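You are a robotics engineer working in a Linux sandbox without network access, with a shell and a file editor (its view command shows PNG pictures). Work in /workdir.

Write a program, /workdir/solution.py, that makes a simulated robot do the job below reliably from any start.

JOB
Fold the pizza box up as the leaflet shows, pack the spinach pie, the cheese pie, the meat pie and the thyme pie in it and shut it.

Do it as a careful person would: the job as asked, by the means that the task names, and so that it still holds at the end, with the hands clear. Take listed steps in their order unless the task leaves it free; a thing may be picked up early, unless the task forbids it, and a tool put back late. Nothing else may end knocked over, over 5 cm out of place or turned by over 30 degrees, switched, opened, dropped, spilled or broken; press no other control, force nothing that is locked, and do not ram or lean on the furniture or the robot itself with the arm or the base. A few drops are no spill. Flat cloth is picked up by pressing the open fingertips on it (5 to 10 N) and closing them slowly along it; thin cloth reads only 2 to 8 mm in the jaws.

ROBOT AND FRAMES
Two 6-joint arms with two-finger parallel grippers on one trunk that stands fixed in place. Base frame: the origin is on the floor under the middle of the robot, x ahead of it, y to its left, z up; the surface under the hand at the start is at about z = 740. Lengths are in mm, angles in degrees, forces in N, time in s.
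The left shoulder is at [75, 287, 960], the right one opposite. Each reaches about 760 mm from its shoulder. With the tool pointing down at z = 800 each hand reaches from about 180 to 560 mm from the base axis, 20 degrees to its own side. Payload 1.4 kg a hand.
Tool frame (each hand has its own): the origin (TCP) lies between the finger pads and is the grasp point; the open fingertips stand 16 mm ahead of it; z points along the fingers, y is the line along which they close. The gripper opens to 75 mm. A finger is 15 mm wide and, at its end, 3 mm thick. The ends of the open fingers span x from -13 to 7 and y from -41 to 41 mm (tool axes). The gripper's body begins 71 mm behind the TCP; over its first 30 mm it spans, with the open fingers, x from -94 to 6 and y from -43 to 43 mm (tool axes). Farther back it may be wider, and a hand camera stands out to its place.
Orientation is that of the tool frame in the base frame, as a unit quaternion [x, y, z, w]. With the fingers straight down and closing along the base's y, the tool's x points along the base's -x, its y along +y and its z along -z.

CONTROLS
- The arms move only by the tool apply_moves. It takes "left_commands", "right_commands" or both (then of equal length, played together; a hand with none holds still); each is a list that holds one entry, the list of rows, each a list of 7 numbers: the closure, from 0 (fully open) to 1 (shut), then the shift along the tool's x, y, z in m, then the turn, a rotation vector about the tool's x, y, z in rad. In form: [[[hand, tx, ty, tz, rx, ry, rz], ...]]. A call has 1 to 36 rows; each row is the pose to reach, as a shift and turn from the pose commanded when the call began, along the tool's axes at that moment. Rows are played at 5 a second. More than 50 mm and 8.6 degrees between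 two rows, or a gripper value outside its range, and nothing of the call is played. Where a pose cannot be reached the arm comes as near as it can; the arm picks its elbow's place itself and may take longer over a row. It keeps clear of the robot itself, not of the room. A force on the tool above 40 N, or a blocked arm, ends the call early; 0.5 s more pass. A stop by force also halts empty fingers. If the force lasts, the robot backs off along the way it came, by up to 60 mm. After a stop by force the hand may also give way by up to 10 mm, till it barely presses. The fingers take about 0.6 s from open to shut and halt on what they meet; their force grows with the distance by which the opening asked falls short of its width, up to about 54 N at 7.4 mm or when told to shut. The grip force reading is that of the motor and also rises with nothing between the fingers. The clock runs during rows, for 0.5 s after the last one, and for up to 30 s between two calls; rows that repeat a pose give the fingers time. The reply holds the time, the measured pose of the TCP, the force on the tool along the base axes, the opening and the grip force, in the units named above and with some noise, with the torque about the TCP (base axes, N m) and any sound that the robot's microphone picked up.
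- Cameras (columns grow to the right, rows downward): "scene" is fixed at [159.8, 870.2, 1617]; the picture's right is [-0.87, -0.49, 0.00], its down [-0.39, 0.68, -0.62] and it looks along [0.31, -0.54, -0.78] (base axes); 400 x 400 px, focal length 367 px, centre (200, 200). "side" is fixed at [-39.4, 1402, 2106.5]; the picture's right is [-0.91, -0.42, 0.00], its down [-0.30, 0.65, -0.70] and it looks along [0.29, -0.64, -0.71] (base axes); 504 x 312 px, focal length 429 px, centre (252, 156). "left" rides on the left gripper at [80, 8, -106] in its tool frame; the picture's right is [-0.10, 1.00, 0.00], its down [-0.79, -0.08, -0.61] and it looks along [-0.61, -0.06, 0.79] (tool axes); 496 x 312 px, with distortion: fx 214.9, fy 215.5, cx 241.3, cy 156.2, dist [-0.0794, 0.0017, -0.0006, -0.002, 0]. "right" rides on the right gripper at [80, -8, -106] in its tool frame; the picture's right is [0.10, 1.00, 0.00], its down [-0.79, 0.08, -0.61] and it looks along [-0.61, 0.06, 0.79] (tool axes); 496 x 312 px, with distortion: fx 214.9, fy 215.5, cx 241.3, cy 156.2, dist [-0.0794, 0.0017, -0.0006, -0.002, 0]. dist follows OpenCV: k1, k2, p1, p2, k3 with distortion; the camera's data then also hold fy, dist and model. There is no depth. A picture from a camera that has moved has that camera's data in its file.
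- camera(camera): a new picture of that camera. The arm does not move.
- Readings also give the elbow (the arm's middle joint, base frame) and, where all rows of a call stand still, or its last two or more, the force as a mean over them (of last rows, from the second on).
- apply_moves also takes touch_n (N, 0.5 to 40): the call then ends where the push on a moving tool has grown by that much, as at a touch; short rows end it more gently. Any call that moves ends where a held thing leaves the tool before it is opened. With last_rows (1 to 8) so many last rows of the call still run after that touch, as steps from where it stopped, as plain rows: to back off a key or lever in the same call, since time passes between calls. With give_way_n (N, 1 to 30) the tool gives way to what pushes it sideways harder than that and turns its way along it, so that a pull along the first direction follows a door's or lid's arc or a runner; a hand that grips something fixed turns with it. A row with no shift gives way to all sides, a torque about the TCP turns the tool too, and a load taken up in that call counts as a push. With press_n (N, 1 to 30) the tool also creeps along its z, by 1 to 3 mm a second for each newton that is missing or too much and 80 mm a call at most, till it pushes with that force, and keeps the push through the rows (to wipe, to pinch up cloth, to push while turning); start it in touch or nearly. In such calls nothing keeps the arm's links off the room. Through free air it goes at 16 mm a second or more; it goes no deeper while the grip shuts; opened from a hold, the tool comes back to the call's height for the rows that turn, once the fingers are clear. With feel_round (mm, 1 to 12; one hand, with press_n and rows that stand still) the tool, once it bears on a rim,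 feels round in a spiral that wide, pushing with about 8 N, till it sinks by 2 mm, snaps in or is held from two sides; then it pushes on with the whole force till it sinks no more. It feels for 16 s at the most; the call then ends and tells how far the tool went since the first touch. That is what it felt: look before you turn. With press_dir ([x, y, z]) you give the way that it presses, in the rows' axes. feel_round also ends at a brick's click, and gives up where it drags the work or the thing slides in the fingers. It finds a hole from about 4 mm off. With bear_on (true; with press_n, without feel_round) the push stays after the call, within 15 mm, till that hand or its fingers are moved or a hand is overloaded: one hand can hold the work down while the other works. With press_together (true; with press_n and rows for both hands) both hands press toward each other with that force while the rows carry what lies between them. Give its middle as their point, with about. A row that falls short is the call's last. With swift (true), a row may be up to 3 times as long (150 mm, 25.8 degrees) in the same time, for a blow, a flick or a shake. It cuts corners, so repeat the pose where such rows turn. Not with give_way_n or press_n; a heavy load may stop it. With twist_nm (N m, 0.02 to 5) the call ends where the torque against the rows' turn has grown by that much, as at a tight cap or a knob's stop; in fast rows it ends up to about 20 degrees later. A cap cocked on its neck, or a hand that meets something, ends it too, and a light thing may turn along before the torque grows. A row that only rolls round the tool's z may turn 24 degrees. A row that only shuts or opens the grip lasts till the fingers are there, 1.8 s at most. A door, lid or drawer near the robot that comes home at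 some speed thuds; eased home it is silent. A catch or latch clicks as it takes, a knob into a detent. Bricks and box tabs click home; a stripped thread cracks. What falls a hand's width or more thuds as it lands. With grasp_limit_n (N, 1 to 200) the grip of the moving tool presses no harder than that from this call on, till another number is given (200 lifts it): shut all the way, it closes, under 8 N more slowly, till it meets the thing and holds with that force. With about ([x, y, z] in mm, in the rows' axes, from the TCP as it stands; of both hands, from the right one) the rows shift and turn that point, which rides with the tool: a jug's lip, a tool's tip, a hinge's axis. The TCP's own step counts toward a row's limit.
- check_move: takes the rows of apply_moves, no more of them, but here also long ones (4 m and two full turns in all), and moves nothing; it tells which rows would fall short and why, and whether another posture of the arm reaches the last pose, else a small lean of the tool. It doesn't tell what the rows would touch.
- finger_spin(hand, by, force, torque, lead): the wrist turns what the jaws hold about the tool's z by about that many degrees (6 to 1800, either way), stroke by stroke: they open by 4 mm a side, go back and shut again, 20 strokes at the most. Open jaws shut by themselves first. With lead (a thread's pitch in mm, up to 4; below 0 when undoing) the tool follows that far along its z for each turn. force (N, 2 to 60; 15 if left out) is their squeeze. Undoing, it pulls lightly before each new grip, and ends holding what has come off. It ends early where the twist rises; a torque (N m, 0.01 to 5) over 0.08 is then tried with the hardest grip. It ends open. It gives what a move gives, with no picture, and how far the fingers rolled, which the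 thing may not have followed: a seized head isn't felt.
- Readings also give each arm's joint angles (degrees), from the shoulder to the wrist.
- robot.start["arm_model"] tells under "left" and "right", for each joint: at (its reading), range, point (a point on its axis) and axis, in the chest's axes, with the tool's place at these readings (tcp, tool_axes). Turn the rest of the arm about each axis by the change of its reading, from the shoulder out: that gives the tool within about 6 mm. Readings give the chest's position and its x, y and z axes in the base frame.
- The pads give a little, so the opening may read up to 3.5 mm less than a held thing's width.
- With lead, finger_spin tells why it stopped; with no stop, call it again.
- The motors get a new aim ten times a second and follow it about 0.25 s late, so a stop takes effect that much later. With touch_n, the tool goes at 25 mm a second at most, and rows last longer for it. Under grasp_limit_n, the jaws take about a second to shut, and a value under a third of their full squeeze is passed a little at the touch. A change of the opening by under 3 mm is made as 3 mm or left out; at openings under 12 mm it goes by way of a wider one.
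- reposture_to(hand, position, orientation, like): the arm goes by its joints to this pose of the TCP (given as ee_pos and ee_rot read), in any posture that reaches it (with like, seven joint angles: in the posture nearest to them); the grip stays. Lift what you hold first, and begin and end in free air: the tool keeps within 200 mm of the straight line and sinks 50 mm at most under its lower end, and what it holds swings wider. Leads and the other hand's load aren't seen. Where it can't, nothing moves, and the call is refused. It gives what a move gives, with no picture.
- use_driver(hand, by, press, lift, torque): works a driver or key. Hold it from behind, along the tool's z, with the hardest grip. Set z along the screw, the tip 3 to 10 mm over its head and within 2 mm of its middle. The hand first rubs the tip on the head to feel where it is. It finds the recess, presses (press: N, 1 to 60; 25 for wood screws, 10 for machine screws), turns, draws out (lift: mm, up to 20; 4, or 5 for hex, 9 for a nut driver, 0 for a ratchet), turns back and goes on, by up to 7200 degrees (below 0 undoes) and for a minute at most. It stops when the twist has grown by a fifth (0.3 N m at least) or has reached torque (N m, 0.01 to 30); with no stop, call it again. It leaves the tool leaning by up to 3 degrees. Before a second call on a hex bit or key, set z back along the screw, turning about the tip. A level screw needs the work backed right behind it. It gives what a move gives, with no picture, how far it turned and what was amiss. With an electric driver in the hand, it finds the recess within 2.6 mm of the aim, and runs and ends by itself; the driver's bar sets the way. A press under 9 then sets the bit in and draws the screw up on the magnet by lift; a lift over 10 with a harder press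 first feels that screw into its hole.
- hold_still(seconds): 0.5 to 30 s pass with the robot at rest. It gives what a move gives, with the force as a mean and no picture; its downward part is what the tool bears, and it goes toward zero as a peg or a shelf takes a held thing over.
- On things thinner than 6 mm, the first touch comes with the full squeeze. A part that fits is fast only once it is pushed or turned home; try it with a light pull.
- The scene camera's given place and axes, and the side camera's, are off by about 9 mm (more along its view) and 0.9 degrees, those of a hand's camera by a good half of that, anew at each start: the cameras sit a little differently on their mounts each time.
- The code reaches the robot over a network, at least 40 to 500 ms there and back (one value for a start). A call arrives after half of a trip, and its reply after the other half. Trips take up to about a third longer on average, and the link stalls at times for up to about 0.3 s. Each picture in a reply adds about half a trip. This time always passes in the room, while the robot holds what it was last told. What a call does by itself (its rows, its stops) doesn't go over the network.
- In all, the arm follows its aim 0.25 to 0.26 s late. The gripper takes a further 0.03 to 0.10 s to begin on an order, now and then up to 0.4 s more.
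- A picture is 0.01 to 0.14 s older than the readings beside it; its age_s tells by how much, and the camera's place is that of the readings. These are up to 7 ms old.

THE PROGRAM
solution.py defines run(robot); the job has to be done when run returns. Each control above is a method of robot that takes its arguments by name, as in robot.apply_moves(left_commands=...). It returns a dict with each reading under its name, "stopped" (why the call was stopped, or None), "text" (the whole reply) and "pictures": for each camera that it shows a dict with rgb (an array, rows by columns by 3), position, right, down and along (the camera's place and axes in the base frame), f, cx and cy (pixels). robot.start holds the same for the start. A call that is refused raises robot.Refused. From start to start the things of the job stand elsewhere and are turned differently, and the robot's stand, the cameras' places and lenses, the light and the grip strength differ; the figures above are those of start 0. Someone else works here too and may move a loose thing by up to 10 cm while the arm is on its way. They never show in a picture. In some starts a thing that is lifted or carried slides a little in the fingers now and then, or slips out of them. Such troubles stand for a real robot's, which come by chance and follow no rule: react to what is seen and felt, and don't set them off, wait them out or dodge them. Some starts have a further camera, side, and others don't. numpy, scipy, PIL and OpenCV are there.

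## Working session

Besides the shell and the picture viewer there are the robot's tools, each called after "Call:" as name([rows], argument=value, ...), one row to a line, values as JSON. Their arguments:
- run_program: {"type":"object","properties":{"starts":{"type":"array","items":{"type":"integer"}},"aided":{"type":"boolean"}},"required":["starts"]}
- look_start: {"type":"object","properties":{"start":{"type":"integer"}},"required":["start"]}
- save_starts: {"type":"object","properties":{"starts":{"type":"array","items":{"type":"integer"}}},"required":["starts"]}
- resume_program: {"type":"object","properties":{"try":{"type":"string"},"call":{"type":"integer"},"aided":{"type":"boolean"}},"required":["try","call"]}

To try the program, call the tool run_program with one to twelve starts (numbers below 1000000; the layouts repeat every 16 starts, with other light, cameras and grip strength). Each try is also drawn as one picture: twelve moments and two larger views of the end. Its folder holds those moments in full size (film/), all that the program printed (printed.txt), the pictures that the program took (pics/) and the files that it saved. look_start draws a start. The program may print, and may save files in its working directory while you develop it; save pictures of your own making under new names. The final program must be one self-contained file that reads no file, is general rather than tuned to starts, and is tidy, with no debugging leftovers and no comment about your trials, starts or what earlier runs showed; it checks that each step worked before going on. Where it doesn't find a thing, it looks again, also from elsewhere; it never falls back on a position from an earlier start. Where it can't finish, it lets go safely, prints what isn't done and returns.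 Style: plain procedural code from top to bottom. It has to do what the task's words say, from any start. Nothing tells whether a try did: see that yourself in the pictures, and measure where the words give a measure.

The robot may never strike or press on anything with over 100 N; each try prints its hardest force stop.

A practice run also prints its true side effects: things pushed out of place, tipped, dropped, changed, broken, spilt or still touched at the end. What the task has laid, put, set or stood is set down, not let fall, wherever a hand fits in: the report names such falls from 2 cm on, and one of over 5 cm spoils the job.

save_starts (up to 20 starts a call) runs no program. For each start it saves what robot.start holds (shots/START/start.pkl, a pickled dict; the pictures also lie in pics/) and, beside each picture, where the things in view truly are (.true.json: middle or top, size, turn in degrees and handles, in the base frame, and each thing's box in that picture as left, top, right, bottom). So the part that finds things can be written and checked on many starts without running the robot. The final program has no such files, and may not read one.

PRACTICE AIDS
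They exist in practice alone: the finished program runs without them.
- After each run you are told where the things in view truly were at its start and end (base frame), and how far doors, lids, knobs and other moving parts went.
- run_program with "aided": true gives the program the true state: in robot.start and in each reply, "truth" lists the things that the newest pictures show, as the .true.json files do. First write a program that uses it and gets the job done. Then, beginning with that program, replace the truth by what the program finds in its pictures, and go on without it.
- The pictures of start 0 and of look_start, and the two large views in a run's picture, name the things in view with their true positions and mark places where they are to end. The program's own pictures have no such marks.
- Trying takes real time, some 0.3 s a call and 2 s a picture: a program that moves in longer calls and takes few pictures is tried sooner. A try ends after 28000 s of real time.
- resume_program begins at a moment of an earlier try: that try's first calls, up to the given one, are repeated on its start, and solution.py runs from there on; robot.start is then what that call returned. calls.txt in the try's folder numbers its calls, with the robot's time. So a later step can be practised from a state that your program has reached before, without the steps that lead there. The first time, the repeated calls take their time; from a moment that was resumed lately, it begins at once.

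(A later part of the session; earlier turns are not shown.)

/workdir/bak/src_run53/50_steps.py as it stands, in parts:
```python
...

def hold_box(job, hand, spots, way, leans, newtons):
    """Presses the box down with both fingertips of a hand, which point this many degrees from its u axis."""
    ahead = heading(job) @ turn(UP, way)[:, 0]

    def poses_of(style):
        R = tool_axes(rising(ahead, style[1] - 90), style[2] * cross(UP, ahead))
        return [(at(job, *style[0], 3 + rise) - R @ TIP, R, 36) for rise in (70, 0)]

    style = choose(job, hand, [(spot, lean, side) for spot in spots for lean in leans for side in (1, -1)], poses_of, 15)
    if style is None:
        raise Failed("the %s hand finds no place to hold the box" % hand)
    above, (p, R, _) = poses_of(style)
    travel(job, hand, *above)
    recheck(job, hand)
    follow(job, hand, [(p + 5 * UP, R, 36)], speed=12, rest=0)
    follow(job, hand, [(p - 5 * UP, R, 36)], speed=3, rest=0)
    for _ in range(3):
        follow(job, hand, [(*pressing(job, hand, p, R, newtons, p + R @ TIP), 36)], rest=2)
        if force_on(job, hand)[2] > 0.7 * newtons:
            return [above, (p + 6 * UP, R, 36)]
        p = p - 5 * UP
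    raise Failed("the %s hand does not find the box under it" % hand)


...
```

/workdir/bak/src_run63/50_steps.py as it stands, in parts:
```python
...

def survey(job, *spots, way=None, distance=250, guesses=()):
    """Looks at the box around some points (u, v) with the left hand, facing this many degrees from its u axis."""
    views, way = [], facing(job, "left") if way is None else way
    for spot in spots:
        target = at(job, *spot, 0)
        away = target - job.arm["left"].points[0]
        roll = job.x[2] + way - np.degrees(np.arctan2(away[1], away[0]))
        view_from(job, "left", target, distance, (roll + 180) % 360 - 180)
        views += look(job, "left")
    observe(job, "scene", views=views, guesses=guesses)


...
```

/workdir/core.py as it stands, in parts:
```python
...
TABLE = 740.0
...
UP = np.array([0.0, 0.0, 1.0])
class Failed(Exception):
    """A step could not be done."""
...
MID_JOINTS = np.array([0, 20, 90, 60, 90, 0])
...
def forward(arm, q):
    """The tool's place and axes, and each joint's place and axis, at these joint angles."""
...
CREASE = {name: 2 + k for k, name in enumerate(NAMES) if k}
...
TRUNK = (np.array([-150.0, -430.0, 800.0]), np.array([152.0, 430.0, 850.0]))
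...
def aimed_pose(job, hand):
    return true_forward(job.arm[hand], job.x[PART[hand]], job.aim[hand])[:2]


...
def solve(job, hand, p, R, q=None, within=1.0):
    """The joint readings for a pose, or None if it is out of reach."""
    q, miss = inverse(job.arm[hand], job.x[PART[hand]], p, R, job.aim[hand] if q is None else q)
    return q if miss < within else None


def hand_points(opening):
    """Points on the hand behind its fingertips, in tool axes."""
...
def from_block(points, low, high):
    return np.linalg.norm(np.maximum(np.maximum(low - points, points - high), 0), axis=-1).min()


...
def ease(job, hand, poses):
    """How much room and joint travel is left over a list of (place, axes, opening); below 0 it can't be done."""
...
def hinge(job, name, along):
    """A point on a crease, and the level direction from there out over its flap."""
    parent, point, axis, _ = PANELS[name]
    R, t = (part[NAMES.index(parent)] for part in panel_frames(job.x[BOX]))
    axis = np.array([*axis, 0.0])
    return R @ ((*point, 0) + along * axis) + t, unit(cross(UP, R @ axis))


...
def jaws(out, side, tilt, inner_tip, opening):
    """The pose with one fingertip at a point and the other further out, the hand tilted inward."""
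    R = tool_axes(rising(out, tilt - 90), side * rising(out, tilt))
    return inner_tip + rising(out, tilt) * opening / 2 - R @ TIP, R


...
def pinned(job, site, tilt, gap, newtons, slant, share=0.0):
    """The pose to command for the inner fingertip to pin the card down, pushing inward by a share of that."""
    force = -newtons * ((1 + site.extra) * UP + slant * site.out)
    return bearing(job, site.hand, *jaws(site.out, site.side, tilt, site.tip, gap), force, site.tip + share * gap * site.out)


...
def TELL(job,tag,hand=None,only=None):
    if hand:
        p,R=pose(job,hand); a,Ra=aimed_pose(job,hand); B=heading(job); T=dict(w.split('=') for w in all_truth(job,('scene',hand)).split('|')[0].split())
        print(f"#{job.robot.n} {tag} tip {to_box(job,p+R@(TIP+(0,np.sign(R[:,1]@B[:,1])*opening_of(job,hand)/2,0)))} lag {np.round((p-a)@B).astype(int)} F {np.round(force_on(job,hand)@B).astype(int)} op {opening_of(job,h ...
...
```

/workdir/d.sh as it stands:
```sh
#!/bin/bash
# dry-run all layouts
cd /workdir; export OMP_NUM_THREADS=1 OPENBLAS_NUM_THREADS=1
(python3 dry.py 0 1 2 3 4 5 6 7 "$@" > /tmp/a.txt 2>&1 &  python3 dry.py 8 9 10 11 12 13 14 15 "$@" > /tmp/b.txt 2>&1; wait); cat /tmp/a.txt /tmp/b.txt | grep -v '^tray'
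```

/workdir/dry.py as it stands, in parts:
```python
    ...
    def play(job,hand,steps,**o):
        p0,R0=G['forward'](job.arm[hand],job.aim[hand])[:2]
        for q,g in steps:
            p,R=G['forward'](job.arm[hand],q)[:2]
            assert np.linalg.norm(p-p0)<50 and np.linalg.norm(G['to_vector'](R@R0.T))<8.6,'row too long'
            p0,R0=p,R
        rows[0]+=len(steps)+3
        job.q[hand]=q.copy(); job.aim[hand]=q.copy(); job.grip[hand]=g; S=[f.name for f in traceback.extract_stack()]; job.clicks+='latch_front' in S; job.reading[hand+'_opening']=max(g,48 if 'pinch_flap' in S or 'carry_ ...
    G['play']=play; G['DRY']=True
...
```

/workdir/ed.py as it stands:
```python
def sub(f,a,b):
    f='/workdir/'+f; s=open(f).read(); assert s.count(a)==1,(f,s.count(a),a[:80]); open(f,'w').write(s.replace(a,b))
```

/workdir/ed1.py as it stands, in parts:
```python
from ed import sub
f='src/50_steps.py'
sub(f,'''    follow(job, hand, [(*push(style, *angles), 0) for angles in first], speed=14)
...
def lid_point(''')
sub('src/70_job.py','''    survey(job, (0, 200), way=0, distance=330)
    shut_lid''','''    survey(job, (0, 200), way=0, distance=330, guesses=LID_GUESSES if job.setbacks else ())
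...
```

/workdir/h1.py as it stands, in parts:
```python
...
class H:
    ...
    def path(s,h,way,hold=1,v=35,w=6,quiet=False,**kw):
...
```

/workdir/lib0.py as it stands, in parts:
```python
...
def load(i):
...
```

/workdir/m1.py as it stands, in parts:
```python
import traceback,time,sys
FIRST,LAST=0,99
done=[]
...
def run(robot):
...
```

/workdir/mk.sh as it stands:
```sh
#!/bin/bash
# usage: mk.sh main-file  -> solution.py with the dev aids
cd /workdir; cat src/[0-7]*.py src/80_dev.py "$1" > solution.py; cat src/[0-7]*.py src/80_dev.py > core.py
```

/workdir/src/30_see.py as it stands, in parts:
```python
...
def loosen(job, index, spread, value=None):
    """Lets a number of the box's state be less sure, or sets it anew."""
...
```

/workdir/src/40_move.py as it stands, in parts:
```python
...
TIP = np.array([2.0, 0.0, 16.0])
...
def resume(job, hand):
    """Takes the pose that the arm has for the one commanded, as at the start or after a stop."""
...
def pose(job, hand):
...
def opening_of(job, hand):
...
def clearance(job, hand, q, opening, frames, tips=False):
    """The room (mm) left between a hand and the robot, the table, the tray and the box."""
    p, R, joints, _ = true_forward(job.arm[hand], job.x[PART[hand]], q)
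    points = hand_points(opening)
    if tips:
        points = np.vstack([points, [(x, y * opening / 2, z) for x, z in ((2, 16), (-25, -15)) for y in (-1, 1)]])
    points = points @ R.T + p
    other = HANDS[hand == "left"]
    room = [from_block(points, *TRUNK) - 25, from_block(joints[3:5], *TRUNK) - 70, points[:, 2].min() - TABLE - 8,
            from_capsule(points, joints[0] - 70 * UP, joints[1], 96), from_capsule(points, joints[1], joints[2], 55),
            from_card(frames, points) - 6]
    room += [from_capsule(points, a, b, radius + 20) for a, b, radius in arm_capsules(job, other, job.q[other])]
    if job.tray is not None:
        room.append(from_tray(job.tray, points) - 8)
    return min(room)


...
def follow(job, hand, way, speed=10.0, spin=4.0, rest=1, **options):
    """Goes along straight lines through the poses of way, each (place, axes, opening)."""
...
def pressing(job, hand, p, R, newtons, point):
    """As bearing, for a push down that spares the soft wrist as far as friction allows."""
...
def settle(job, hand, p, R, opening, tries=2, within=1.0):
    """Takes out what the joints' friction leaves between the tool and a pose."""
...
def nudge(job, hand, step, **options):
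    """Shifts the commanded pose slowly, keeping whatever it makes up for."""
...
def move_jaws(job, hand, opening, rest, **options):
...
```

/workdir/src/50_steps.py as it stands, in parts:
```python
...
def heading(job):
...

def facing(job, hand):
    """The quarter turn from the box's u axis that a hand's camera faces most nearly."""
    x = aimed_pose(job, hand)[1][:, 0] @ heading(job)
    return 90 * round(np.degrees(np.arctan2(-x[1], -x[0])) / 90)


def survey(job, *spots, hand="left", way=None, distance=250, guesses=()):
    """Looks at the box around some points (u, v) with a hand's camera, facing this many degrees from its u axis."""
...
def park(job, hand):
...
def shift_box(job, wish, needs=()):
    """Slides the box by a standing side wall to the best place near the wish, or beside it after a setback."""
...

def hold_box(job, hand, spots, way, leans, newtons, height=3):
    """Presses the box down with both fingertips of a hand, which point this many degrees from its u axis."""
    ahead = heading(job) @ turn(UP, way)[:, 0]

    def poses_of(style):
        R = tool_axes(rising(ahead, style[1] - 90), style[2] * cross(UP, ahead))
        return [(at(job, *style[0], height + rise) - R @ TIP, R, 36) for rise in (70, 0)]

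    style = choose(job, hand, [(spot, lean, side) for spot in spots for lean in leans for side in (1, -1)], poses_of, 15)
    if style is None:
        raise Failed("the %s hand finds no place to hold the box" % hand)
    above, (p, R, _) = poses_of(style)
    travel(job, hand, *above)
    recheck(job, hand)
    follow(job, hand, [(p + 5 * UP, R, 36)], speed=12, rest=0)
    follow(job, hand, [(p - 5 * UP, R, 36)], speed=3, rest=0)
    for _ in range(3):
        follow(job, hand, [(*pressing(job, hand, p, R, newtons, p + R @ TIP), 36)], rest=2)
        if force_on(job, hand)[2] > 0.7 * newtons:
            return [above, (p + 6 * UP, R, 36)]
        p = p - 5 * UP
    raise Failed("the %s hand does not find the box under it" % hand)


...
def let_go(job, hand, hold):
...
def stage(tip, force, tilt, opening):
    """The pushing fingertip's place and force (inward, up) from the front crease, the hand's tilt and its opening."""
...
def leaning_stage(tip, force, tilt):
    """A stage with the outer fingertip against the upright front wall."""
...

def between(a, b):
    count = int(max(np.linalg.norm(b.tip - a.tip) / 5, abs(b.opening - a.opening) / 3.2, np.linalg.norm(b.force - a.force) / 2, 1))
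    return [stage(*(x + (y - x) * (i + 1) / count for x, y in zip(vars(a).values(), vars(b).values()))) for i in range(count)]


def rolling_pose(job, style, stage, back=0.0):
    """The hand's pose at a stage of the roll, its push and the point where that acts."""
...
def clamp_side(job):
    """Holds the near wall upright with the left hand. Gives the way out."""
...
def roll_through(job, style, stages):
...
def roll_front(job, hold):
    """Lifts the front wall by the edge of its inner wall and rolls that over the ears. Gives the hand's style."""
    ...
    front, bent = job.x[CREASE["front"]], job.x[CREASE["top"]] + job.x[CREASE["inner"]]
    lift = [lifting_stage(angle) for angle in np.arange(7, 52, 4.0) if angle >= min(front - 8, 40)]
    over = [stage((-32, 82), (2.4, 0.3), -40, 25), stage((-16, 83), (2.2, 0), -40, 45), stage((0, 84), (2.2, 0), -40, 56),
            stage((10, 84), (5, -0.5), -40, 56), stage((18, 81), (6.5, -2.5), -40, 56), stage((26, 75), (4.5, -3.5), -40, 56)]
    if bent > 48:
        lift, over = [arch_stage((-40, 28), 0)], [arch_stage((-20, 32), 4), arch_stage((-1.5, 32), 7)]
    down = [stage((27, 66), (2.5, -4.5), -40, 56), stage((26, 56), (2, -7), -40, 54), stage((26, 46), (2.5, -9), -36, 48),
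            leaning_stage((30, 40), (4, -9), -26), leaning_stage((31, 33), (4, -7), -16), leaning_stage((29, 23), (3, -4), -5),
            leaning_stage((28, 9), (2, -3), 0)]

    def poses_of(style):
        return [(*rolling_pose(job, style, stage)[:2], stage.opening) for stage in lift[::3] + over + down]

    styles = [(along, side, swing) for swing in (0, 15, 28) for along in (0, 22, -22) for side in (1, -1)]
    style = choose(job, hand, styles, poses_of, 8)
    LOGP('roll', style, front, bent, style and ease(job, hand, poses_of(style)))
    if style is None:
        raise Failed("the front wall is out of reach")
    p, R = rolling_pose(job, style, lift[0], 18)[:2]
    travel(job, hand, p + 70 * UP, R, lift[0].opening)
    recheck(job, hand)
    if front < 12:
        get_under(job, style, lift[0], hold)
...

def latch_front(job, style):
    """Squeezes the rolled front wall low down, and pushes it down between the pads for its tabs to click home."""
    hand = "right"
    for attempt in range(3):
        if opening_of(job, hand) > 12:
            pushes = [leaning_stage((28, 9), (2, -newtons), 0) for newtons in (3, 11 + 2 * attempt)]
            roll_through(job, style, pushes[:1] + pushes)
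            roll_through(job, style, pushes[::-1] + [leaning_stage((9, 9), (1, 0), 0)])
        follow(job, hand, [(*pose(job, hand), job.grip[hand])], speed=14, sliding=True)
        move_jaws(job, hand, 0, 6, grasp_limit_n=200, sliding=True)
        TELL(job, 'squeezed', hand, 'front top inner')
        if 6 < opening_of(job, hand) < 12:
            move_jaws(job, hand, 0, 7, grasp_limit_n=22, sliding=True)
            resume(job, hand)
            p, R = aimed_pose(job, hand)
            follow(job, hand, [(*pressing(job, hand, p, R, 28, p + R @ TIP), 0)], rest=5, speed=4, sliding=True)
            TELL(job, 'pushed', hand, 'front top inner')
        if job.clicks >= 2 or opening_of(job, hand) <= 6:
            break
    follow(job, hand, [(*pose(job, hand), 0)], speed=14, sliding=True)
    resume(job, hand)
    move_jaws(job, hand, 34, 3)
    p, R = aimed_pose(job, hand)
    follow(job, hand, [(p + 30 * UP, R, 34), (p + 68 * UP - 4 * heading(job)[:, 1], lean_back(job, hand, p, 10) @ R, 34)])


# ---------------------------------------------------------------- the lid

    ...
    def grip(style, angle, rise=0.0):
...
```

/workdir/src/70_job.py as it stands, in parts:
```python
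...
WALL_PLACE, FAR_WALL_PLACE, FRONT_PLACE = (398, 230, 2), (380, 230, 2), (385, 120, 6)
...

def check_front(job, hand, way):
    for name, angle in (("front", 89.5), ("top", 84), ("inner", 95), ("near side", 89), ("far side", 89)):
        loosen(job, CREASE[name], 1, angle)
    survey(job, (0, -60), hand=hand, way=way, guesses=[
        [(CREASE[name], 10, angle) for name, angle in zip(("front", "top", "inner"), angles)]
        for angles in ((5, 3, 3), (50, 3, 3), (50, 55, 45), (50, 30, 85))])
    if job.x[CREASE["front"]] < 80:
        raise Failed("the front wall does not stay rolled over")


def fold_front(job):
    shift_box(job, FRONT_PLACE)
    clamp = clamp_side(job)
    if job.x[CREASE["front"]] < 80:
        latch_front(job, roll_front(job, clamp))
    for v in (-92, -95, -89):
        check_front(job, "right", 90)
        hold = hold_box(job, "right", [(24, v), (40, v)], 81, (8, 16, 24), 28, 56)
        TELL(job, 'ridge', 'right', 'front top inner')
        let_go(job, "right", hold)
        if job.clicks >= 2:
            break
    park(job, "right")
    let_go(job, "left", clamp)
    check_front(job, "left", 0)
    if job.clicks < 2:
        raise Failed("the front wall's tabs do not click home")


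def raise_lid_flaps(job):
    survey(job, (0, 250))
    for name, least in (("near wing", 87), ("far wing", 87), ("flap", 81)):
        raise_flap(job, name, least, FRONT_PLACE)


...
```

```bash
cd /workdir; cat > /tmp/t3.py <<'E'
import pickle,numpy as np,sys
sys.path.insert(0,'/workdir')
import core
from core import *
job=SimpleNamespace(**pickle.load(open('/workdir/runs/071_start53/state_721.pkl','rb')))
name='flap'
for place in [(394,112,8),(385,120,6),(385,145,2)]:
  job.x[:3]=place; job.x[CREASE[name]]=0; print(place)
  for along in (0,-30,-58):
    crease,out=hinge(job,name,along); site=SimpleNamespace(hand='left',name=name,along=along,side=1,tilt=45,crease=crease,out=out,extra=0.1,tip=crease-2*out+1.5*UP)
    o=[]
    for tilt in (0,10,20,30,45):
        p,R=jaws(out,1,tilt,site.tip,44); q=solve(job,'left',p,R,MID_JOINTS*1.0)
        if q is None: o.append('X'); continue
        job.aim['left']=q
        pl,Rl=pinned(job,site,tilt,44,np.interp(tilt,(22,45),(25,16)),np.interp(tilt,(18,45),(0.2,-0.3)),-0.2)
        tr=lambda p,R:from_block(hand_points(44)@R.T+p,*TRUNK)
        ql=solve(job,'left',pl,Rl,q); pr,Rr=forward(job.arm['left'],ql)[:2]
        o.append('%d: e%.0f t%.0f/%.0f/%.0f'%(tilt,ease(job,'left',[(p,R,44)]),tr(p,R),tr(pl,Rl),tr(pr,Rr)))
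    print('  ',along,*o,sep=' | ')
E
python3 /tmp/t3.py
```

```text
(394, 112, 8)
   | 0 | 0: e32 t105/92/82 | 10: e30 t107/86/75 | 20: e25 t106/88/77 | 30: e18 t107/95/84 | 45: e0 t111/103/92
   | -30 | 0: e45 t75/64/56 | 10: e41 t78/57/46 | 20: e35 t76/59/49 | 30: e27 t78/67/56 | 45: e18 t81/75/65
   | -58 | 0: e22 t47/38/30 | 10: e25 t50/31/19 | 20: e24 t49/33/23 | 30: e24 t50/41/30 | 45: e21 t54/50/39
(385, 120, 6)
   | 0 | 0: e32 t110/94/87 | 10: e30 t109/90/78 | 20: e25 t111/88/77 | 30: e18 t110/95/84 | 45: e0 t112/103/92
   | -30 | 0: e45 t80/66/58 | 10: e41 t79/62/50 | 20: e35 t81/59/48 | 30: e27 t80/67/55 | 45: e18 t82/75/64
   | -58 | 0: e28 t53/39/31 | 10: e27 t52/36/24 | 20: e28 t53/33/22 | 30: e24 t52/40/29 | 45: e21 t54/49/38
(385, 145, 2)
   | 0 | 0: e32 t143/120/112 | 10: e30 t137/111/103 | 20: e25 t134/108/97 | 30: e18 t133/114/100 | 45: e0 t133/120/108
   | -30 | 0: e45 t116/93/84 | 10: e41 t109/82/74 | 20: e35 t104/79/69 | 30: e27 t103/85/72 | 45: e18 t103/92/79
   | -58 | 0: e38 t92/68/60 | 10: e34 t82/55/47 | 20: e29 t77/52/43 | 30: e24 t75/59/45 | 45: e21 t75/66/53
```

```bash
cd /workdir
python3 - <<'E'
from ed import sub
import re
s=open('src/50_steps.py').read()
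a=s.index('def latch_front'); b=s.index('# ---------------------------------------------------------------- the lid')
s=s[:a]+'''def squeeze_front(job, style):
    """Shuts the jaws low down on the rolled front wall, and pushes it down between the pads."""
    hand = "right"
    for hardest in (11, 13, 15):
        pushes = [leaning_stage((28, 9), (2, -newtons), 0) for newtons in (3, hardest)]
        roll_through(job, style, pushes[:1] + pushes)
        roll_through(job, style, pushes[::-1] + [leaning_stage((9, 9), (1, 0), 0)])
        follow(job, hand, [(*pose(job, hand), job.grip[hand])], speed=14, sliding=True)
        move_jaws(job, hand, 0, 6, grasp_limit_n=200, sliding=True)
        TELL(job, 'squeezed', hand, 'front top inner')
        if opening_of(job, hand) < 12:
            break
    if not 6 < opening_of(job, hand) < 12:
        raise Failed("the inner wall does not go down")
    move_jaws(job, hand, 0, 7, grasp_limit_n=22, sliding=True)
    resume(job, hand)
    p, R = pose(job, hand)
    follow(job, hand, [(*pressing(job, hand, p, R, 27, p + R @ TIP), 0)], rest=5, speed=4, sliding=True)
    TELL(job, 'pushed', hand, 'front top inner')
    follow(job, hand, [(*pose(job, hand), 0)], speed=14, sliding=True)
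    resume(job, hand)


def press_ridge(job, inward):
    """Presses the shut fingertips on the front wall's ridge, a little inward of where the jaws now have the wall."""
    hand = "right"
    p, R = pose(job, hand)
    p = p + (TABLE + 57 - (p + R @ TIP)[2]) * UP + inward * heading(job)[:, 1]
    move_jaws(job, hand, 34, 3, grasp_limit_n=200)
    follow(job, hand, [(p + 12 * UP, R, 34)])
    move_jaws(job, hand, 0, 3)
    settle(job, hand, p + 6 * UP, R, 0, tries=3)
    nudge(job, hand, -9 * UP)
    TELL(job, 'over', hand, 'front top inner')
    follow(job, hand, [(*pressing(job, hand, p, R, 28, p + R @ TIP), 0)], speed=7, rest=20)
    TELL(job, 'ridge', hand, 'front top inner')
    follow(job, hand, [(p, R, 0), (p + 14 * UP, R, 0)], speed=12)
    move_jaws(job, hand, 40, 3)


def latch_front(job, style):
    for attempt, inward in enumerate((1.8, 3.5, 0.5)):
        if attempt:
            roll_through(job, style, ASTRIDE)
        squeeze_front(job, style)
        press_ridge(job, inward)
        if job.clicks >= 2:
            return
    raise Failed("the front wall's tabs do not click home")


'''+s[b:]
open('src/50_steps.py','w').write(s)
sub('src/50_steps.py','''def between(a, b):''','''ASTRIDE = [stage((22, 71), (0, 0), 0, 40), stage((22, 30), (0, 0), 0, 40), leaning_stage((28, 9), (2, -3), 0)]


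def between(a, b):''')
sub('src/50_steps.py','''            leaning_stage((28, 9), (2, -3), 0)]

    def poses_of(style):
        return [(*rolling_pose(job, style, stage)[:2], stage.opening) for stage in lift[::3] + over + down]
''','''            leaning_stage((28, 9), (2, -3), 0)]
    if front > 80:
        lift, over, down = ([step] for step in ASTRIDE)

    def poses_of(style):
        return [(*rolling_pose(job, style, step)[:2], step.opening) for step in lift[::3] + over + down + ASTRIDE[:1]]
''')
sub('src/50_steps.py','def hold_box(job, hand, spots, way, leans, newtons, height=3):','def hold_box(job, hand, spots, way, leans, newtons):')
sub('src/50_steps.py','height + rise) - R @ TIP, R, 36)','3 + rise) - R @ TIP, R, 36)')
s=open('src/70_job.py').read()
a=s.index('def check_front'); b=s.index('def raise_lid_flaps')
s=s[:a]+'''def fold_front(job):
    shift_box(job, FRONT_PLACE)
    clamp = clamp_side(job)
    latch_front(job, roll_front(job, clamp))
    park(job, "right")
    let_go(job, "left", clamp)
    for name, angle in (("front", 89.5), ("top", 84), ("inner", 95), ("near side", 89), ("far side", 89)):
        loosen(job, CREASE[name], 1, angle)
    survey(job, (0, -60), way=0, guesses=FRONT_GUESSES)
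    if job.x[CREASE["front"]] < 80:
        job.clicks = 0
        raise Failed("the front wall does not stay rolled over")


'''+s[b:]
open('src/70_job.py','w').write(s)
sub('src/40_move.py','room = [from_block(points, *TRUNK) - 25, ','room = [(from_block(points, *TRUNK) - 25) / 2, ')
E
grep -n "def fit_views" -A48 src/30_see.py; grep -n "def loosen" -A10 src/30_see.py
```

```text
141:def fit_views(job, views, reaches=(24, 24, 16, 10, 6, 4, 3, 3)):
142-    """Fits the estimate to the box's edges in these views. Gives it, its covariance and the share of edges met."""
143-    size, extra = len(job.x), 6 * len(views)
144-    prior = np.r_[job.x, np.zeros(extra)]
145-    P = np.diag(np.r_[np.zeros(size), np.tile(PICTURE_SPREAD ** 2, len(views))])
146-    P[:size, :size] = job.P
147-    known = np.linalg.inv(P)
148-    x, fitted = prior.copy(), P
149-    for reach in reaches:
150-        frames, blocks = panel_frames(x[BOX]), []
151-        for i, view in enumerate(views):
152-            own = slice(size + 6 * i, size + 6 * i + 6)
153-            aim_view(job, view, x[:size], x[own])
154-            panel, points, pixels, normals = seen_edges(job, view, frames)
155-            if not len(panel):
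156-                continue
157-            slopes = pixel_slopes(view, points, normals)
158-            J = np.zeros((len(panel), len(x)))
159-            J[:, own] = camera_rows(view, points, slopes)
160-            J[:, :size] = J[:, own] @ camera_effects(job, view, x[:size])
161-            J[:, BOX] = box_rows(frames, panel, points, slopes)
162-            window = np.clip(3 * np.sqrt(((J @ P) * J).sum(1)), 3, reach)
163-            shift, found = find_edges(view, pixels, normals, window)
164-            noise = np.hypot(0.4, 0.5 * np.linalg.norm(slopes, axis=1))
165-            lit = (sample(view.light, pixels[:, None] + np.array([[-3], [3]]) * normals[:, None]) > 65).all(1)
166-            blocks.append((J, shift, found, np.maximum(noise, window / 6), panel, lit))
167-        if not blocks:
168-            return job.x, job.P, np.zeros((len(NAMES), 2))
169-        J, shift, found, noise, panel, lit = (np.concatenate(part) for part in zip(*blocks))
170-        step = np.zeros(len(x))
171-        for _ in range(6):
172-            weight = found / (noise ** 2 + (shift - J @ step) ** 2 / 2) / 6
173-            info = known + J.T @ (J * weight[:, None])
174-            step = np.linalg.solve(info, J.T @ (weight * shift) + known @ (prior - x))
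175-        x, fitted = x + step, np.linalg.inv(info)
176-    met = found & (np.abs(shift - J @ step) < 2.5 * noise)
177-    counts = np.c_[np.bincount(panel, met, len(NAMES)), np.bincount(panel, lit | met, len(NAMES))]
178-    for i, view in enumerate(views):
179-        aim_view(job, view, x[:size], x[size + 6 * i:size + 6 * i + 6])
180-    return x[:size], fitted[:size, :size], counts
181-
182-
183-def card_covered(job, view, box):
184-    """How many more of the pixels that the box would cover in a view have the card's colour than have not."""
185-    points = placed(panel_frames(box), EDGE_PANEL, EDGE_POINT)
186-    pixels, depth = project(view, points)
187-    shape = np.zeros(view.light.shape, np.uint8)
188-    for k in np.unique(EDGE_PANEL[depth > 20]):
189-        outline = np.round(8 * pixels[(EDGE_PANEL == k) & (depth > 20)]).astype(np.int32)
243:def loosen(job, index, spread, value=None):
244-    """Lets a number of the box's state be less sure, or sets it anew."""
245-    if value is not None:
246-        job.x[index] = value
247-        job.P[index, :] = job.P[:, index] = 0
248-    job.P[index, index] += spread ** 2
249-
250-
251-def behind_fingers(view, pixels):
252-    """Which pixels of a hand's picture show that hand."""
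253-    mask = np.zeros(view.light.shape, np.uint8)
```

```bash
cd /workdir; python3 - <<'E'
from ed import sub
s=open('src/70_job.py').read()
a=s.index('def fold_front'); b=s.index('def raise_lid_flaps')
s=s[:a]+'''def look_at_front(job):
    """Tells if the front wall stands rolled over."""
    for name, angle in (("front", 89.5), ("top", 84), ("inner", 95), ("near side", 89), ("far side", 89)):
        loosen(job, CREASE[name], 1, angle)
    survey(job, (0, -60), way=0, guesses=[
        [(CREASE[name], 10, angle) for name, angle in zip(("front", "top", "inner"), angles)]
        for angles in ((5, 3, 3), (25, 3, 3), (50, 3, 3), (50, 55, 45), (50, 30, 85))])
    return job.x[CREASE["front"]] > 80


def fold_front(job):
    if job.setbacks and not look_at_front(job):
        job.clicks = 0
    shift_box(job, FRONT_PLACE)
    clamp = clamp_side(job)
    latch_front(job, roll_front(job, clamp))
    park(job, "right")
    let_go(job, "left", clamp)
    if not look_at_front(job):
        raise Failed("the front wall does not stay rolled over")


'''+s[b:]
open('src/70_job.py','w').write(s)
sub('dry.py',"9 if 'latch_front' in S else 2.5","9 if 'latch_front' in S else 2.5")
E
grep -n "hand=\|hand, way" src/*.py | head; ./mk.sh m1.py; ./d.sh; RETRY=1 SEED=1 ./d.sh; IN=roll_front NS=6 python3 dry.py 9 3 -w -v | grep -A7 "style" | cut -c1-330
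```

```text
src/40_move.py:175:def follow(job, hand, way, speed=10.0, spin=4.0, rest=1, **options):
src/50_steps.py:76:def survey(job, *spots, hand="left", way=None, distance=250, guesses=()):
src/50_steps.py:190:        return SimpleNamespace(hand="left", name=name, along=style[0], side=style[1], tilt=style[2],
src/50_steps.py:277:        stopped = follow(job, hand, way, speed=30, spin=6, rest=25)
src/50_steps.py:311:    follow(job, site.hand, way, speed=14, rest=LINGER[site.name], sliding=True)
src/50_steps.py:324:    follow(job, hand, way[:1], rest=4, grasp_limit_n=22)
src/50_steps.py:325:    follow(job, hand, way[1:], rest=2)
src/80_dev.py:52:    MOVES.append(dict(x=job.x.copy(),n=job.robot.n,hand=hand,aim=steps[-1][0].copy(),q=job.q[hand].copy(),stop=s,read={k:v for k,v in job.reading.items() if k not in('pictures','text','truth')}))
src/80_dev.py:82:def TELL(job,tag,hand=None,only=None):
0 ok 1011s/6c; 1 ok 1134s/7c; 2 ok 1128s/7c; 3 ok 1117s/8c; 4 ok 997s/5c; 5 ok 1007s/8c; 6 ok 1060s/6c; 7 ok 1032s/6c; 8 ok 1051s/6c; 9 ok 995s/6c; 10 ok 1075s/7c; 11 ok 1091s/7c; 12 ok 1011s/6c; 13 ok 1110s/7c; 14 ok 1075s/7c; 15 ok 1106s/7c; 
0 ok 1066s/7c; 1 ok 1152s/8c; 2 ok 1111s/8c; 3 ok 1117s/10c; 4 ok 1039s/7c; 5 ok 1013s/6c; 6 ok 1057s/7c; 7 ok 1031s/6c; 8 ok 1048s/7c; 9 ok 1053s/6c; 10 ok 1078s/8c; 11 ok 1146s/9c; 12 ok 1017s/6c; 13 ok 1119s/9c; 14 ok 1092s/8c; 15 ok 1124s/7c; 
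9 ok 995s/6c;  style None at [398. 230.   2.]
   (0, 1, 62) ['j5:19 el140 c0:29', 'j5:18 el150 c0:23', 'unreachable 247 q [ 3. 93. 11. 87. 86. 92.]']
   (0, -1, 62) ['j2:42 el133 c0:29', 'j2:34 el141 c0:23', 'unreachable 226 q [ 14.  98.   3.  87.  75. -83.]']
   (-30, 1, 62) ['j5:11 el139 c0:30', 'j5:10 el148 c0:23', 'unreachable 220 q [ 7. 89. 20. 87. 82. 94.]']
   (-30, -1, 62) ['j2:46 el129 c0:30', 'j2:38 el137 c0:23', 'unreachable 254 q [ 18.  89.  28.  87.  72. -81.]']
   (30, 1, 62) ['j5:27 el141 c0:29', 'j2:25 el150 c0:22', 'unreachable 211 q [-1. 86. 27. 87. 89. 90.]']
   (30, -1, 62) ['j2:39 el136 c0:29', 'j2:30 el145 c0:22', 'unreachable 211 q [ 11.  93.  15.  87.  79. -84.]']
 style None at [398. 230.   2.]
   (0, 1, 48) ['j5:19 el140 c0:29', 'j5:18 el150 c0:23', 'unreachable 24 q [ 3. 64. 74. 87. 86. 93.]']
   (0, -1, 48) ['j2:42 el133 c0:29', 'j2:34 el141 c0:23', 'unreachable 44 q [ 15.  68.  65.  87.  77. -79.]']
   (-30, 1, 48) ['j5:11 el139 c0:30', 'j5:10 el148 c0:23', 'unreachable 28 q [ 7. 65. 72. 87. 83. 96.]']
   (-30, -1, 48) ['j2:46 el129 c0:30', 'j2:38 el137 c0:23', 'unreachable 57 q [ 19.  70.  60.  87.  74. -76.]']
   (30, 1, 48) ['j5:27 el141 c0:29', 'j2:25 el150 c0:22', 'unreachable 23 q [-1. 64. 74. 87. 89. 91.]']
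   (30, -1, 48) ['j2:39 el136 c0:29', 'j2:30 el145 c0:22', 'unreachable 35 q [ 12.  66.  69.  87.  80. -81.]']
 style (0, -1, 0) at [385. 120.   6.]
   (0, 1, 0) ['unreachable 262 q [ 14.  38. 129.   6.  50. 117.]']
   (0, -1, 0) ['j4:48 el95 c13:12', 'j4:49 el94 c13:42', 'j4:49 el93 c13:61', 'j4:49 el92 c0:74', 'j4:50 el91 c0:73', 'j4:50 el90 c0:72', 'j4:50 el90 c0:71', 'j4:51 el89 c0:71', 'j4:51 el88 c0:70', 'j4:51 el88 c0:69', 'j4:51 el88 c5:68', 'j4:51 el88 c5:59', 'j4:55 el86 c5:56', 'j3:52 el78 c5:51', 'j3:42 el69 c5:47', 'j3:30 el56 
   (22, 1, 0) ['unreachable 264 q [ 14.  36. 135.   2.  50. 117.]']
   (22, -1, 0) ['j4:48 el102 c13:12', 'j4:49 el101 c13:42', 'j4:49 el101 c13:61', 'j4:49 el99 c0:63', 'j4:50 el98 c0:62', 'j4:50 el98 c0:61', 'j4:51 el97 c0:60', 'j4:51 el96 c0:60', 'j4:51 el96 c0:59', 'j4:52 el95 c0:58', 'j4:52 el95 c0:58', 'j4:52 el96 c0:57', 'j4:56 el94 c5:55', 'j3:56 el86 c5:50', 'j3:46 el77 c5:45', 'j3:35 e
   (-22, 1, 0) ['unreachable 260 q [ 13.  40. 123.  10.  50. 117.]']
   (-22, -1, 0) ['j4:48 el87 c13:12', 'j4:48 el86 c13:42', 'j4:49 el85 c13:61', 'j4:49 el84 c13:78', 'j4:50 el83 c13:83', 'j4:50 el82 c13:79', 'j4:50 el82 c13:77', 'j4:51 el81 c13:81', 'j4:51 el80 c0:81', 'j4:51 el80 c5:77', 'j4:51 el80 c5:68', 'j4:51 el80 c5:59', 'j4:55 el78 c5:55', 'j3:47 el69 c5:52', 'j3:37 el59 c5:47', 'j3:2
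 style None at [385. 120.   6.]
   (0, 1, 62) ['j2:35 el140 c0:18', 'j2:26 el149 c0:9', 'unreachable 130 q [-20.  80.  52.  87. 103.  84.]']
   (0, -1, 62) ['j5:25 el145 c0:18', 'j2:20 el155 c0:9', 'unreachable 97 q [ -8.  76.  63.  87.  91. -91.]']
   (-40, 1, 62) ['j2:32 el143 c0:20', 'j2:22 el153 c0:9', 'unreachable 109 q [-15.  77.  59.  87.  98.  86.]']
   (-40, -1, 62) ['j2:30 el145 c0:19', 'j2:20 el155 c0:11', 'unreachable 100 q [ -2.  76.  62.  87.  86. -88.]']
   (40, 1, 62) ['j2:40 el135 c0:16', 'j2:31 el144 c0:8', 'unreachable 195 q [-25.  86.  33.  87. 107.  81.]']
   (40, -1, 62) ['j5:13 el144 c0:16', 'j5:13 el154 c0:7', 'unreachable 101 q [-13.  77.  61.  87.  96. -93.]']
 style None at [385. 120.   6.]
   (0, 1, 62) ['j5:26 el88 c0:121', 'j5:26 el88 c5:52', 'unreachable 105 q [ -9.  58. 164. -87.  87. -91.]']
   (0, -1, 62) ['j3:34 el83 c0:121', 'j3:40 el83 c5:52', 'unreachable 29 q [-33.  55. 156. -87.  66.  77.]']
   (-40, 1, 62) ['j5:21 el87 c0:119', 'j5:21 el87 c5:52', 'unreachable 86 q [-20.  57. 161. -87.  77. -96.]']
   (-40, -1, 62) ['j3:32 el79 c0:119', 'j3:38 el79 c5:54', 'j3:4 el151 c1:-17']
   (40, 1, 62) ['j5:32 el87 c5:103', 'j5:32 el87 c5:42', 'unreachable 96 q [  2.  58. 163. -87.  97. -86.]']
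   (40, -1, 62) ['j3:35 el86 c0:122', 'j5:36 el86 c5:52', 'unreachable 70 q [-23.  57. 160. -87.  75.  82.]']
The box is folded, packed and shut.
3 ok 1117s/9c;  style None at [456.3 164.4  -0.7]
   0 ['j3:45 el109 c0:19', 'j3:57 el113 c0:-0']
   12 ['j2:52 el123 c0:7', 'j2:48 el127 c0:-8']
   24 ['j2:38 el137 c0:-6', 'j2:34 el141 c0:-12']
   34 ['j2:27 el148 c0:-12', 'j2:23 el152 c0:-12']
 style None at [456.3 164.4  -0.7]
   (0, 1, 45) ['j5:11 el125 c0:53', 'j5:10 el133 c0:49', 'unreachable 16 q [12. 65. 69. 87. 82. 98.]']
   (0, -1, 45) ['j3:45 el115 c0:54', 'j2:52 el123 c0:49', 'unreachable 51 q [ 24.  71.  54.  87.  74. -73.]']
   (-30, 1, 45) ['j5:5 el122 c0:53', 'j5:4 el131 c0:49', 'unreachable 23 q [ 16.  66.  66.  87.  79. 101.]']
   (-30, -1, 45) ['j3:44 el110 c0:53', 'j2:57 el118 c0:49', 'unreachable 76 q [ 27.  75.  45.  87.  72. -71.]']
   (30, 1, 45) ['j5:17 el127 c0:54', 'j5:16 el135 c0:49', 'unreachable 12 q [ 8. 64. 71. 87. 85. 95.]']
   (30, -1, 45) ['j3:46 el119 c0:54', 'j2:48 el127 c0:49', 'unreachable 35 q [ 20.  68.  61.  87.  76. -76.]']
 style None at [456.3 164.4  -0.7]
   (0, 1, 45) ['j5:11 el125 c0:55', 'j5:10 el133 c0:50', 'unreachable 16 q [12. 65. 69. 87. 82. 98.]']
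   (0, -1, 45) ['j3:45 el114 c0:55', 'j2:53 el122 c0:50', 'unreachable 51 q [ 24.  71.  54.  87.  74. -73.]']
   (-30, 1, 45) ['j5:5 el122 c0:55', 'j5:5 el130 c0:50', 'unreachable 23 q [ 16.  66.  66.  87.  79. 101.]']
   (-30, -1, 45) ['j3:44 el110 c0:55', 'j2:58 el117 c0:50', 'unreachable 76 q [ 27.  75.  45.  87.  72. -71.]']
   (30, 1, 45) ['j5:17 el126 c0:55', 'j5:16 el135 c0:50', 'unreachable 12 q [ 8. 64. 71. 87. 85. 95.]']
   (30, -1, 45) ['j3:46 el118 c0:55', 'j2:48 el127 c0:51', 'unreachable 35 q [ 20.  68.  61.  87.  76. -76.]']
 style None at [456.3 164.4  -0.7]
   (0, 1, 62) ['j5:11 el123 c0:58', 'j5:11 el131 c5:41', 'unreachable 224 q [10. 79. 37. 87. 80. 97.]']
   (0, -1, 62) ['j3:45 el112 c0:58', 'j2:55 el120 c5:41', 'unreachable 242 q [ 20.  82.  28.  79.  72. -81.]']
   (-30, 1, 62) ['j5:6 el120 c0:58', 'j5:5 el128 c5:41', 'unreachable 219 q [14. 81. 36. 81. 78. 97.]']
   (-30, -1, 62) ['j3:43 el108 c0:58', 'j2:59 el116 c5:42', 'unreachable 233 q [ 23.  82.  28.  79.  70. -79.]']
   (30, 1, 62) ['j5:17 el124 c0:58', 'j5:17 el133 c5:42', 'unreachable 216 q [ 7. 95.  3. 87. 84. 93.]']
   (30, -1, 62) ['j3:46 el116 c0:58', 'j2:50 el125 c5:41', 'unreachable 244 q [ 17.  82.  30.  79.  75. -82.]']
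 style None at [456.3 164.4  -0.7]
   (0, 1, 48) ['j5:11 el123 c0:58', 'j5:11 el131 c5:41', 'unreachable 194 q [11. 96.  3. 87. 82. 97.]']
   (0, -1, 48) ['j3:45 el112 c0:58', 'j2:55 el120 c5:41', 'unreachable 155 q [ 21.  91.   9.  87.  74. -76.]']
   (-30, 1, 48) ['j5:6 el120 c0:58', 'j5:5 el128 c5:41', 'unreachable 212 q [15. 82. 28. 87. 79. 99.]']
   (-30, -1, 48) ['j3:43 el108 c0:58', 'j2:59 el116 c5:42', 'unreachable 201 q [ 25.  80.  28.  82.  72. -74.]']
   (30, 1, 48) ['j5:17 el124 c0:58', 'j5:17 el133 c5:42', 'unreachable 145 q [ 7. 84. 24. 87. 85. 94.]']
   (30, -1, 48) ['j3:46 el116 c0:58', 'j2:50 el125 c5:41', 'unreachable 138 q [ 18.  94.   8.  87.  77. -79.]']
 style None at [456.3 164.4  -0.7]
   (0, 1, 42) ['j5:11 el123 c0:58', 'j5:11 el131 c5:41', 'unreachable 80 q [11. 74. 47. 87. 83. 98.]']
   (0, -1, 42) ['j3:45 el112 c0:58', 'j2:55 el120 c5:41', 'unreachable 193 q [ 22.  80.  28.  87.  75. -74.]']
   (-30, 1, 42) ['j5:6 el120 c0:58', 'j5:5 el128 c5:41', 'unreachable 95 q [ 15.  76.  41.  87.  80. 100.]']
   (-30, -1, 42) ['j3:43 el108 c0:58', 'j2:59 el116 c5:42', 'unreachable 112 q [ 25.  92.   8.  87.  73. -72.]']
   (30, 1, 42) ['j5:17 el124 c0:58', 'j5:17 el133 c5:42', 'unreachable 71 q [ 8. 72. 50. 87. 85. 95.]']
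   (30, -1, 42) ['j3:46 el116 c0:58', 'j2:50 el125 c5:41', 'unreachable 146 q [ 19.  83.  22.  87.  78. -77.]']
 style None at [456.3 164.4  -0.7]
   (0, 1, 37) ['j5:11 el123 c0:58', 'j5:11 el131 c5:41', 'unreachable 22 q [12. 66. 61. 87. 83. 99.]']
   (0, -1, 37) ['j3:45 el112 c0:58', 'j2:55 el120 c5:41', 'unreachable 66 q [ 23.  74.  43.  87.  76. -73.]']
   (-30, 1, 37) ['j5:6 el120 c0:58', 'j5:5 el128 c5:41', 'unreachable 30 q [ 15.  67.  57.  87.  81. 102.]']
   (-30, -1, 37) ['j3:43 el108 c0:58', 'j2:59 el116 c5:42', 'unreachable 151 q [ 26.  85.  15.  87.  74. -70.]']
   (30, 1, 37) ['j5:17 el124 c0:58', 'j5:17 el133 c5:42', 'unreachable 17 q [ 8. 64. 63. 87. 85. 96.]']
   (30, -1, 37) ['j3:46 el116 c0:58', 'j2:50 el125 c5:41', 'unreachable 45 q [ 19.  70.  51.  87.  78. -75.]']
 style (0, -1, 0) at [401. 120.   0.]
   (0, 1, 0) ['unreachable 138 q [  19.   33.  131.   -1.   53. -117.]']
   (0, -1, 0) ['j4:49 el103 c2:36', 'j4:50 el102 c2:66', 'j4:50 el100 c0:67', 'j4:51 el99 c0:68', 'j4:51 el96 c0:69', 'j4:52 el96 c0:68', 'j4:52 el95 c0:68', 'j4:53 el94 c0:68', 'j4:53 el93 c0:68', 'j4:53 el92 c0:67', 'j4:53 el93 c0:67', 'j4:53 el93 c5:59', 'j4:57 el90 c5:56', 'j3:56 el81 c5:51', 'j3:44 el70 c5:47', 'j3:30 el55 
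   (22, 1, 0) ['unreachable 132 q [  21.   31.  137.   -5.   53. -117.]']
   (22, -1, 0) ['j4:49 el109 c2:36', 'j4:50 el108 c0:56', 'j4:50 el107 c0:56', 'j4:51 el105 c0:58', 'j4:52 el103 c0:58', 'j4:52 el103 c0:57', 'j4:53 el102 c0:57', 'j4:53 el101 c0:57', 'j4:53 el100 c0:57', 'j4:54 el99 c0:57', 'j4:54 el99 c0:56', 'j4:54 el100 c0:56', 'j4:58 el97 c5:55', 'j3:60 el88 c5:50', 'j3:48 el78 c5:45', 'j3:
   (-22, 1, 0) ['unreachable 143 q [  18.   36.  126.    3.   52. -117.]']
   (-22, -1, 0) ['j4:49 el95 c13:36', 'j4:49 el94 c13:62', 'j4:50 el93 c0:78', 'j4:50 el91 c0:79', 'j4:51 el89 c0:80', 'j4:51 el89 c0:79', 'j4:52 el88 c0:79', 'j4:52 el87 c0:79', 'j4:53 el86 c0:79', 'j4:53 el85 c5:77', 'j4:53 el85 c5:68', 'j4:53 el86 c5:59', 'j4:57 el83 c5:55', 'j3:51 el73 c5:52', 'j3:39 el61 c5:47', 'j3:24 el43
 style None at [441. 120.  -6.]
   (0, 1, 45) ['j3:45 el112 c0:67', 'j2:55 el120 c0:63', 'unreachable 67 q [-17.  74.  48.  87. 106.  73.]']
   (0, -1, 45) ['j5:11 el123 c0:66', 'j5:11 el131 c0:59', 'unreachable 25 q [ -5.  67.  65.  87.  98. -98.]']
   (-40, 1, 45) ['j3:46 el118 c0:65', 'j2:49 el126 c0:61', 'unreachable 43 q [-12.  70.  58.  87. 103.  77.]']
   (-40, -1, 45) ['j5:19 el125 c0:64', 'j5:19 el134 c5:43', 'unreachable 19 q [ -0.  66.  68.  87.  94. -94.]']
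   (40, 1, 45) ['j3:42 el106 c0:69', 'j3:60 el114 c0:65', 'unreachable 172 q [-21.  87.  14.  87. 109.  70.]']
   (40, -1, 45) ['j5:4 el119 c0:68', 'j5:3 el127 c0:61', 'unreachable 36 q [ -11.   69.   60.   87.  102. -102.]']
 style None at [441. 120.  -6.]
   (0, 1, 45) ['j3:44 el112 c0:68', 'j2:55 el120 c5:55', 'unreachable 67 q [-17.  74.  48.  87. 106.  73.]']
   (0, -1, 45) ['j5:11 el122 c0:66', 'j5:11 el131 c5:55', 'unreachable 25 q [ -5.  67.  65.  87.  98. -98.]']
   (-40, 1, 45) ['j3:46 el117 c0:66', 'j2:49 el126 c5:55', 'unreachable 43 q [-12.  70.  58.  87. 103.  77.]']
   (-40, -1, 45) ['j5:19 el125 c0:64', 'j5:19 el133 c5:43', 'unreachable 19 q [ -0.  66.  68.  87.  94. -94.]']
   (40, 1, 45) ['j3:42 el106 c0:70', 'j3:60 el114 c5:58', 'unreachable 172 q [-21.  87.  14.  87. 109.  70.]']
   (40, -1, 45) ['j5:4 el119 c0:68', 'j5:3 el127 c5:55', 'unreachable 36 q [ -11.   69.   60.   87.  102. -102.]']
 style None at [409. 120.  -6.]
   (0, 1, 62) ['j3:46 el118 c0:56', 'j2:49 el126 c5:47', 'unreachable 243 q [-14.  81.  32.  79. 108.  81.]']
   (0, -1, 62) ['j5:10 el128 c0:55', 'j5:10 el137 c5:46', 'unreachable 163 q [ -4.  93.  16.  87.  99. -95.]']
   (-40, 1, 62) ['j3:48 el123 c0:54', 'j2:43 el132 c5:46', 'unreachable 218 q [-10.  96.   3.  87. 104.  83.]']
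   (-40, -1, 62) ['j5:19 el130 c0:53', 'j5:19 el139 c5:42', 'unreachable 184 q [  1. 100.   8.  87.  95. -92.]']
   (40, 1, 62) ['j3:44 el112 c0:58', 'j2:56 el119 c5:49', 'unreachable 242 q [-19.  83.  28.  80. 112.  78.]']
   (40, -1, 62) ['j5:3 el125 c0:57', 'j5:2 el133 c5:46', 'unreachable 224 q [ -9.  82.  36.  87. 103. -98.]']
 style None at [409. 120.  -6.]
   (0, 1, 48) ['j3:46 el118 c0:56', 'j2:49 el126 c5:47', 'unreachable 190 q [-16.  95.   3.  87. 106.  76.]']
   (0, -1, 48) ['j5:10 el128 c0:55', 'j5:10 el137 c5:46', 'unreachable 91 q [ -5.  74.  50.  87.  98. -97.]']
   (-40, 1, 48) ['j3:48 el123 c0:54', 'j2:43 el132 c5:46', 'unreachable 144 q [-11.  81.  34.  87. 103.  79.]']
   (-40, -1, 48) ['j5:19 el130 c0:53', 'j5:19 el139 c5:42', 'unreachable 81 q [  1.  73.  54.  87.  94. -93.]']
   (40, 1, 48) ['j3:44 el112 c0:58', 'j2:56 el119 c5:49', 'unreachable 134 q [-20.  89.  15.  87. 110.  73.]']
   (40, -1, 48) ['j5:3 el125 c0:57', 'j5:2 el133 c5:46', 'unreachable 112 q [ -10.   78.   42.   87.  102. -100.]']
 style None at [409. 120.  -6.]
   (0, 1, 42) ['j3:46 el118 c0:56', 'j2:49 el126 c5:47', 'unreachable 65 q [-16.  72.  49.  87. 105.  74.]']
   (0, -1, 42) ['j5:10 el128 c0:55', 'j5:10 el137 c5:46', 'unreachable 26 q [ -5.  65.  65.  87.  98. -98.]']
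   (-40, 1, 42) ['j3:48 el123 c0:54', 'j2:43 el132 c5:46', 'unreachable 43 q [-12.  68.  59.  87. 102.  77.]']
   (-40, -1, 42) ['j5:19 el130 c0:53', 'j5:19 el139 c5:42', 'unreachable 21 q [  0.  64.  68.  87.  94. -94.]']
   (40, 1, 42) ['j3:44 el112 c0:58', 'j2:56 el119 c5:49', 'unreachable 126 q [-21.  81.  28.  87. 108.  70.]']
   (40, -1, 42) ['j5:3 el125 c0:57', 'j5:2 el133 c5:46', 'unreachable 36 q [ -10.   68.   61.   87.  101. -102.]']
The box is folded, packed and shut.
```

```bash
cd /workdir; python3 - <<'E'
from ed import sub
sub('src/50_steps.py','''def facing(job, hand):
    """The quarter turn from the box's u axis that a hand's camera faces most nearly."""
    x = aimed_pose(job, hand)[1][:, 0] @ heading(job)''','''def facing(job):
    """The quarter turn from the box's u axis that the left camera faces most nearly."""
    x = aimed_pose(job, "left")[1][:, 0] @ heading(job)''')
sub('src/50_steps.py','''def survey(job, *spots, hand="left", way=None, distance=250, guesses=()):
    """Looks at the box around some points (u, v) with a hand's camera, facing this many degrees from its u axis."""
    views, way = [], facing(job, hand) if way is None else way''','''def survey(job, *spots, way=None, distance=250, guesses=()):
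    """Looks at the box around some points (u, v) with the left camera, facing this many degrees from its u axis."""
    hand, views, way = "left", [], facing(job) if way is None else way''')
E
grep -n "facing(\|hand=" src/*.py | cut -c1-120; ./mk.sh m1.py; python3 dry.py 5
```

```text
src/50_steps.py:70:def facing(job):
src/50_steps.py:78:    hand, views, way = "left", [], facing(job) if way is None else way
src/50_steps.py:190:        return SimpleNamespace(hand="left", name=name, along=style[0], side=style[1], tilt=style[2],
src/80_dev.py:52:    MOVES.append(dict(x=job.x.copy(),n=job.robot.n,hand=hand,aim=steps[-1][0].copy(),q=job.q[hand].copy
src/80_dev.py:82:def TELL(job,tag,hand=None,only=None):
5 ok 1007s/8c; 
```

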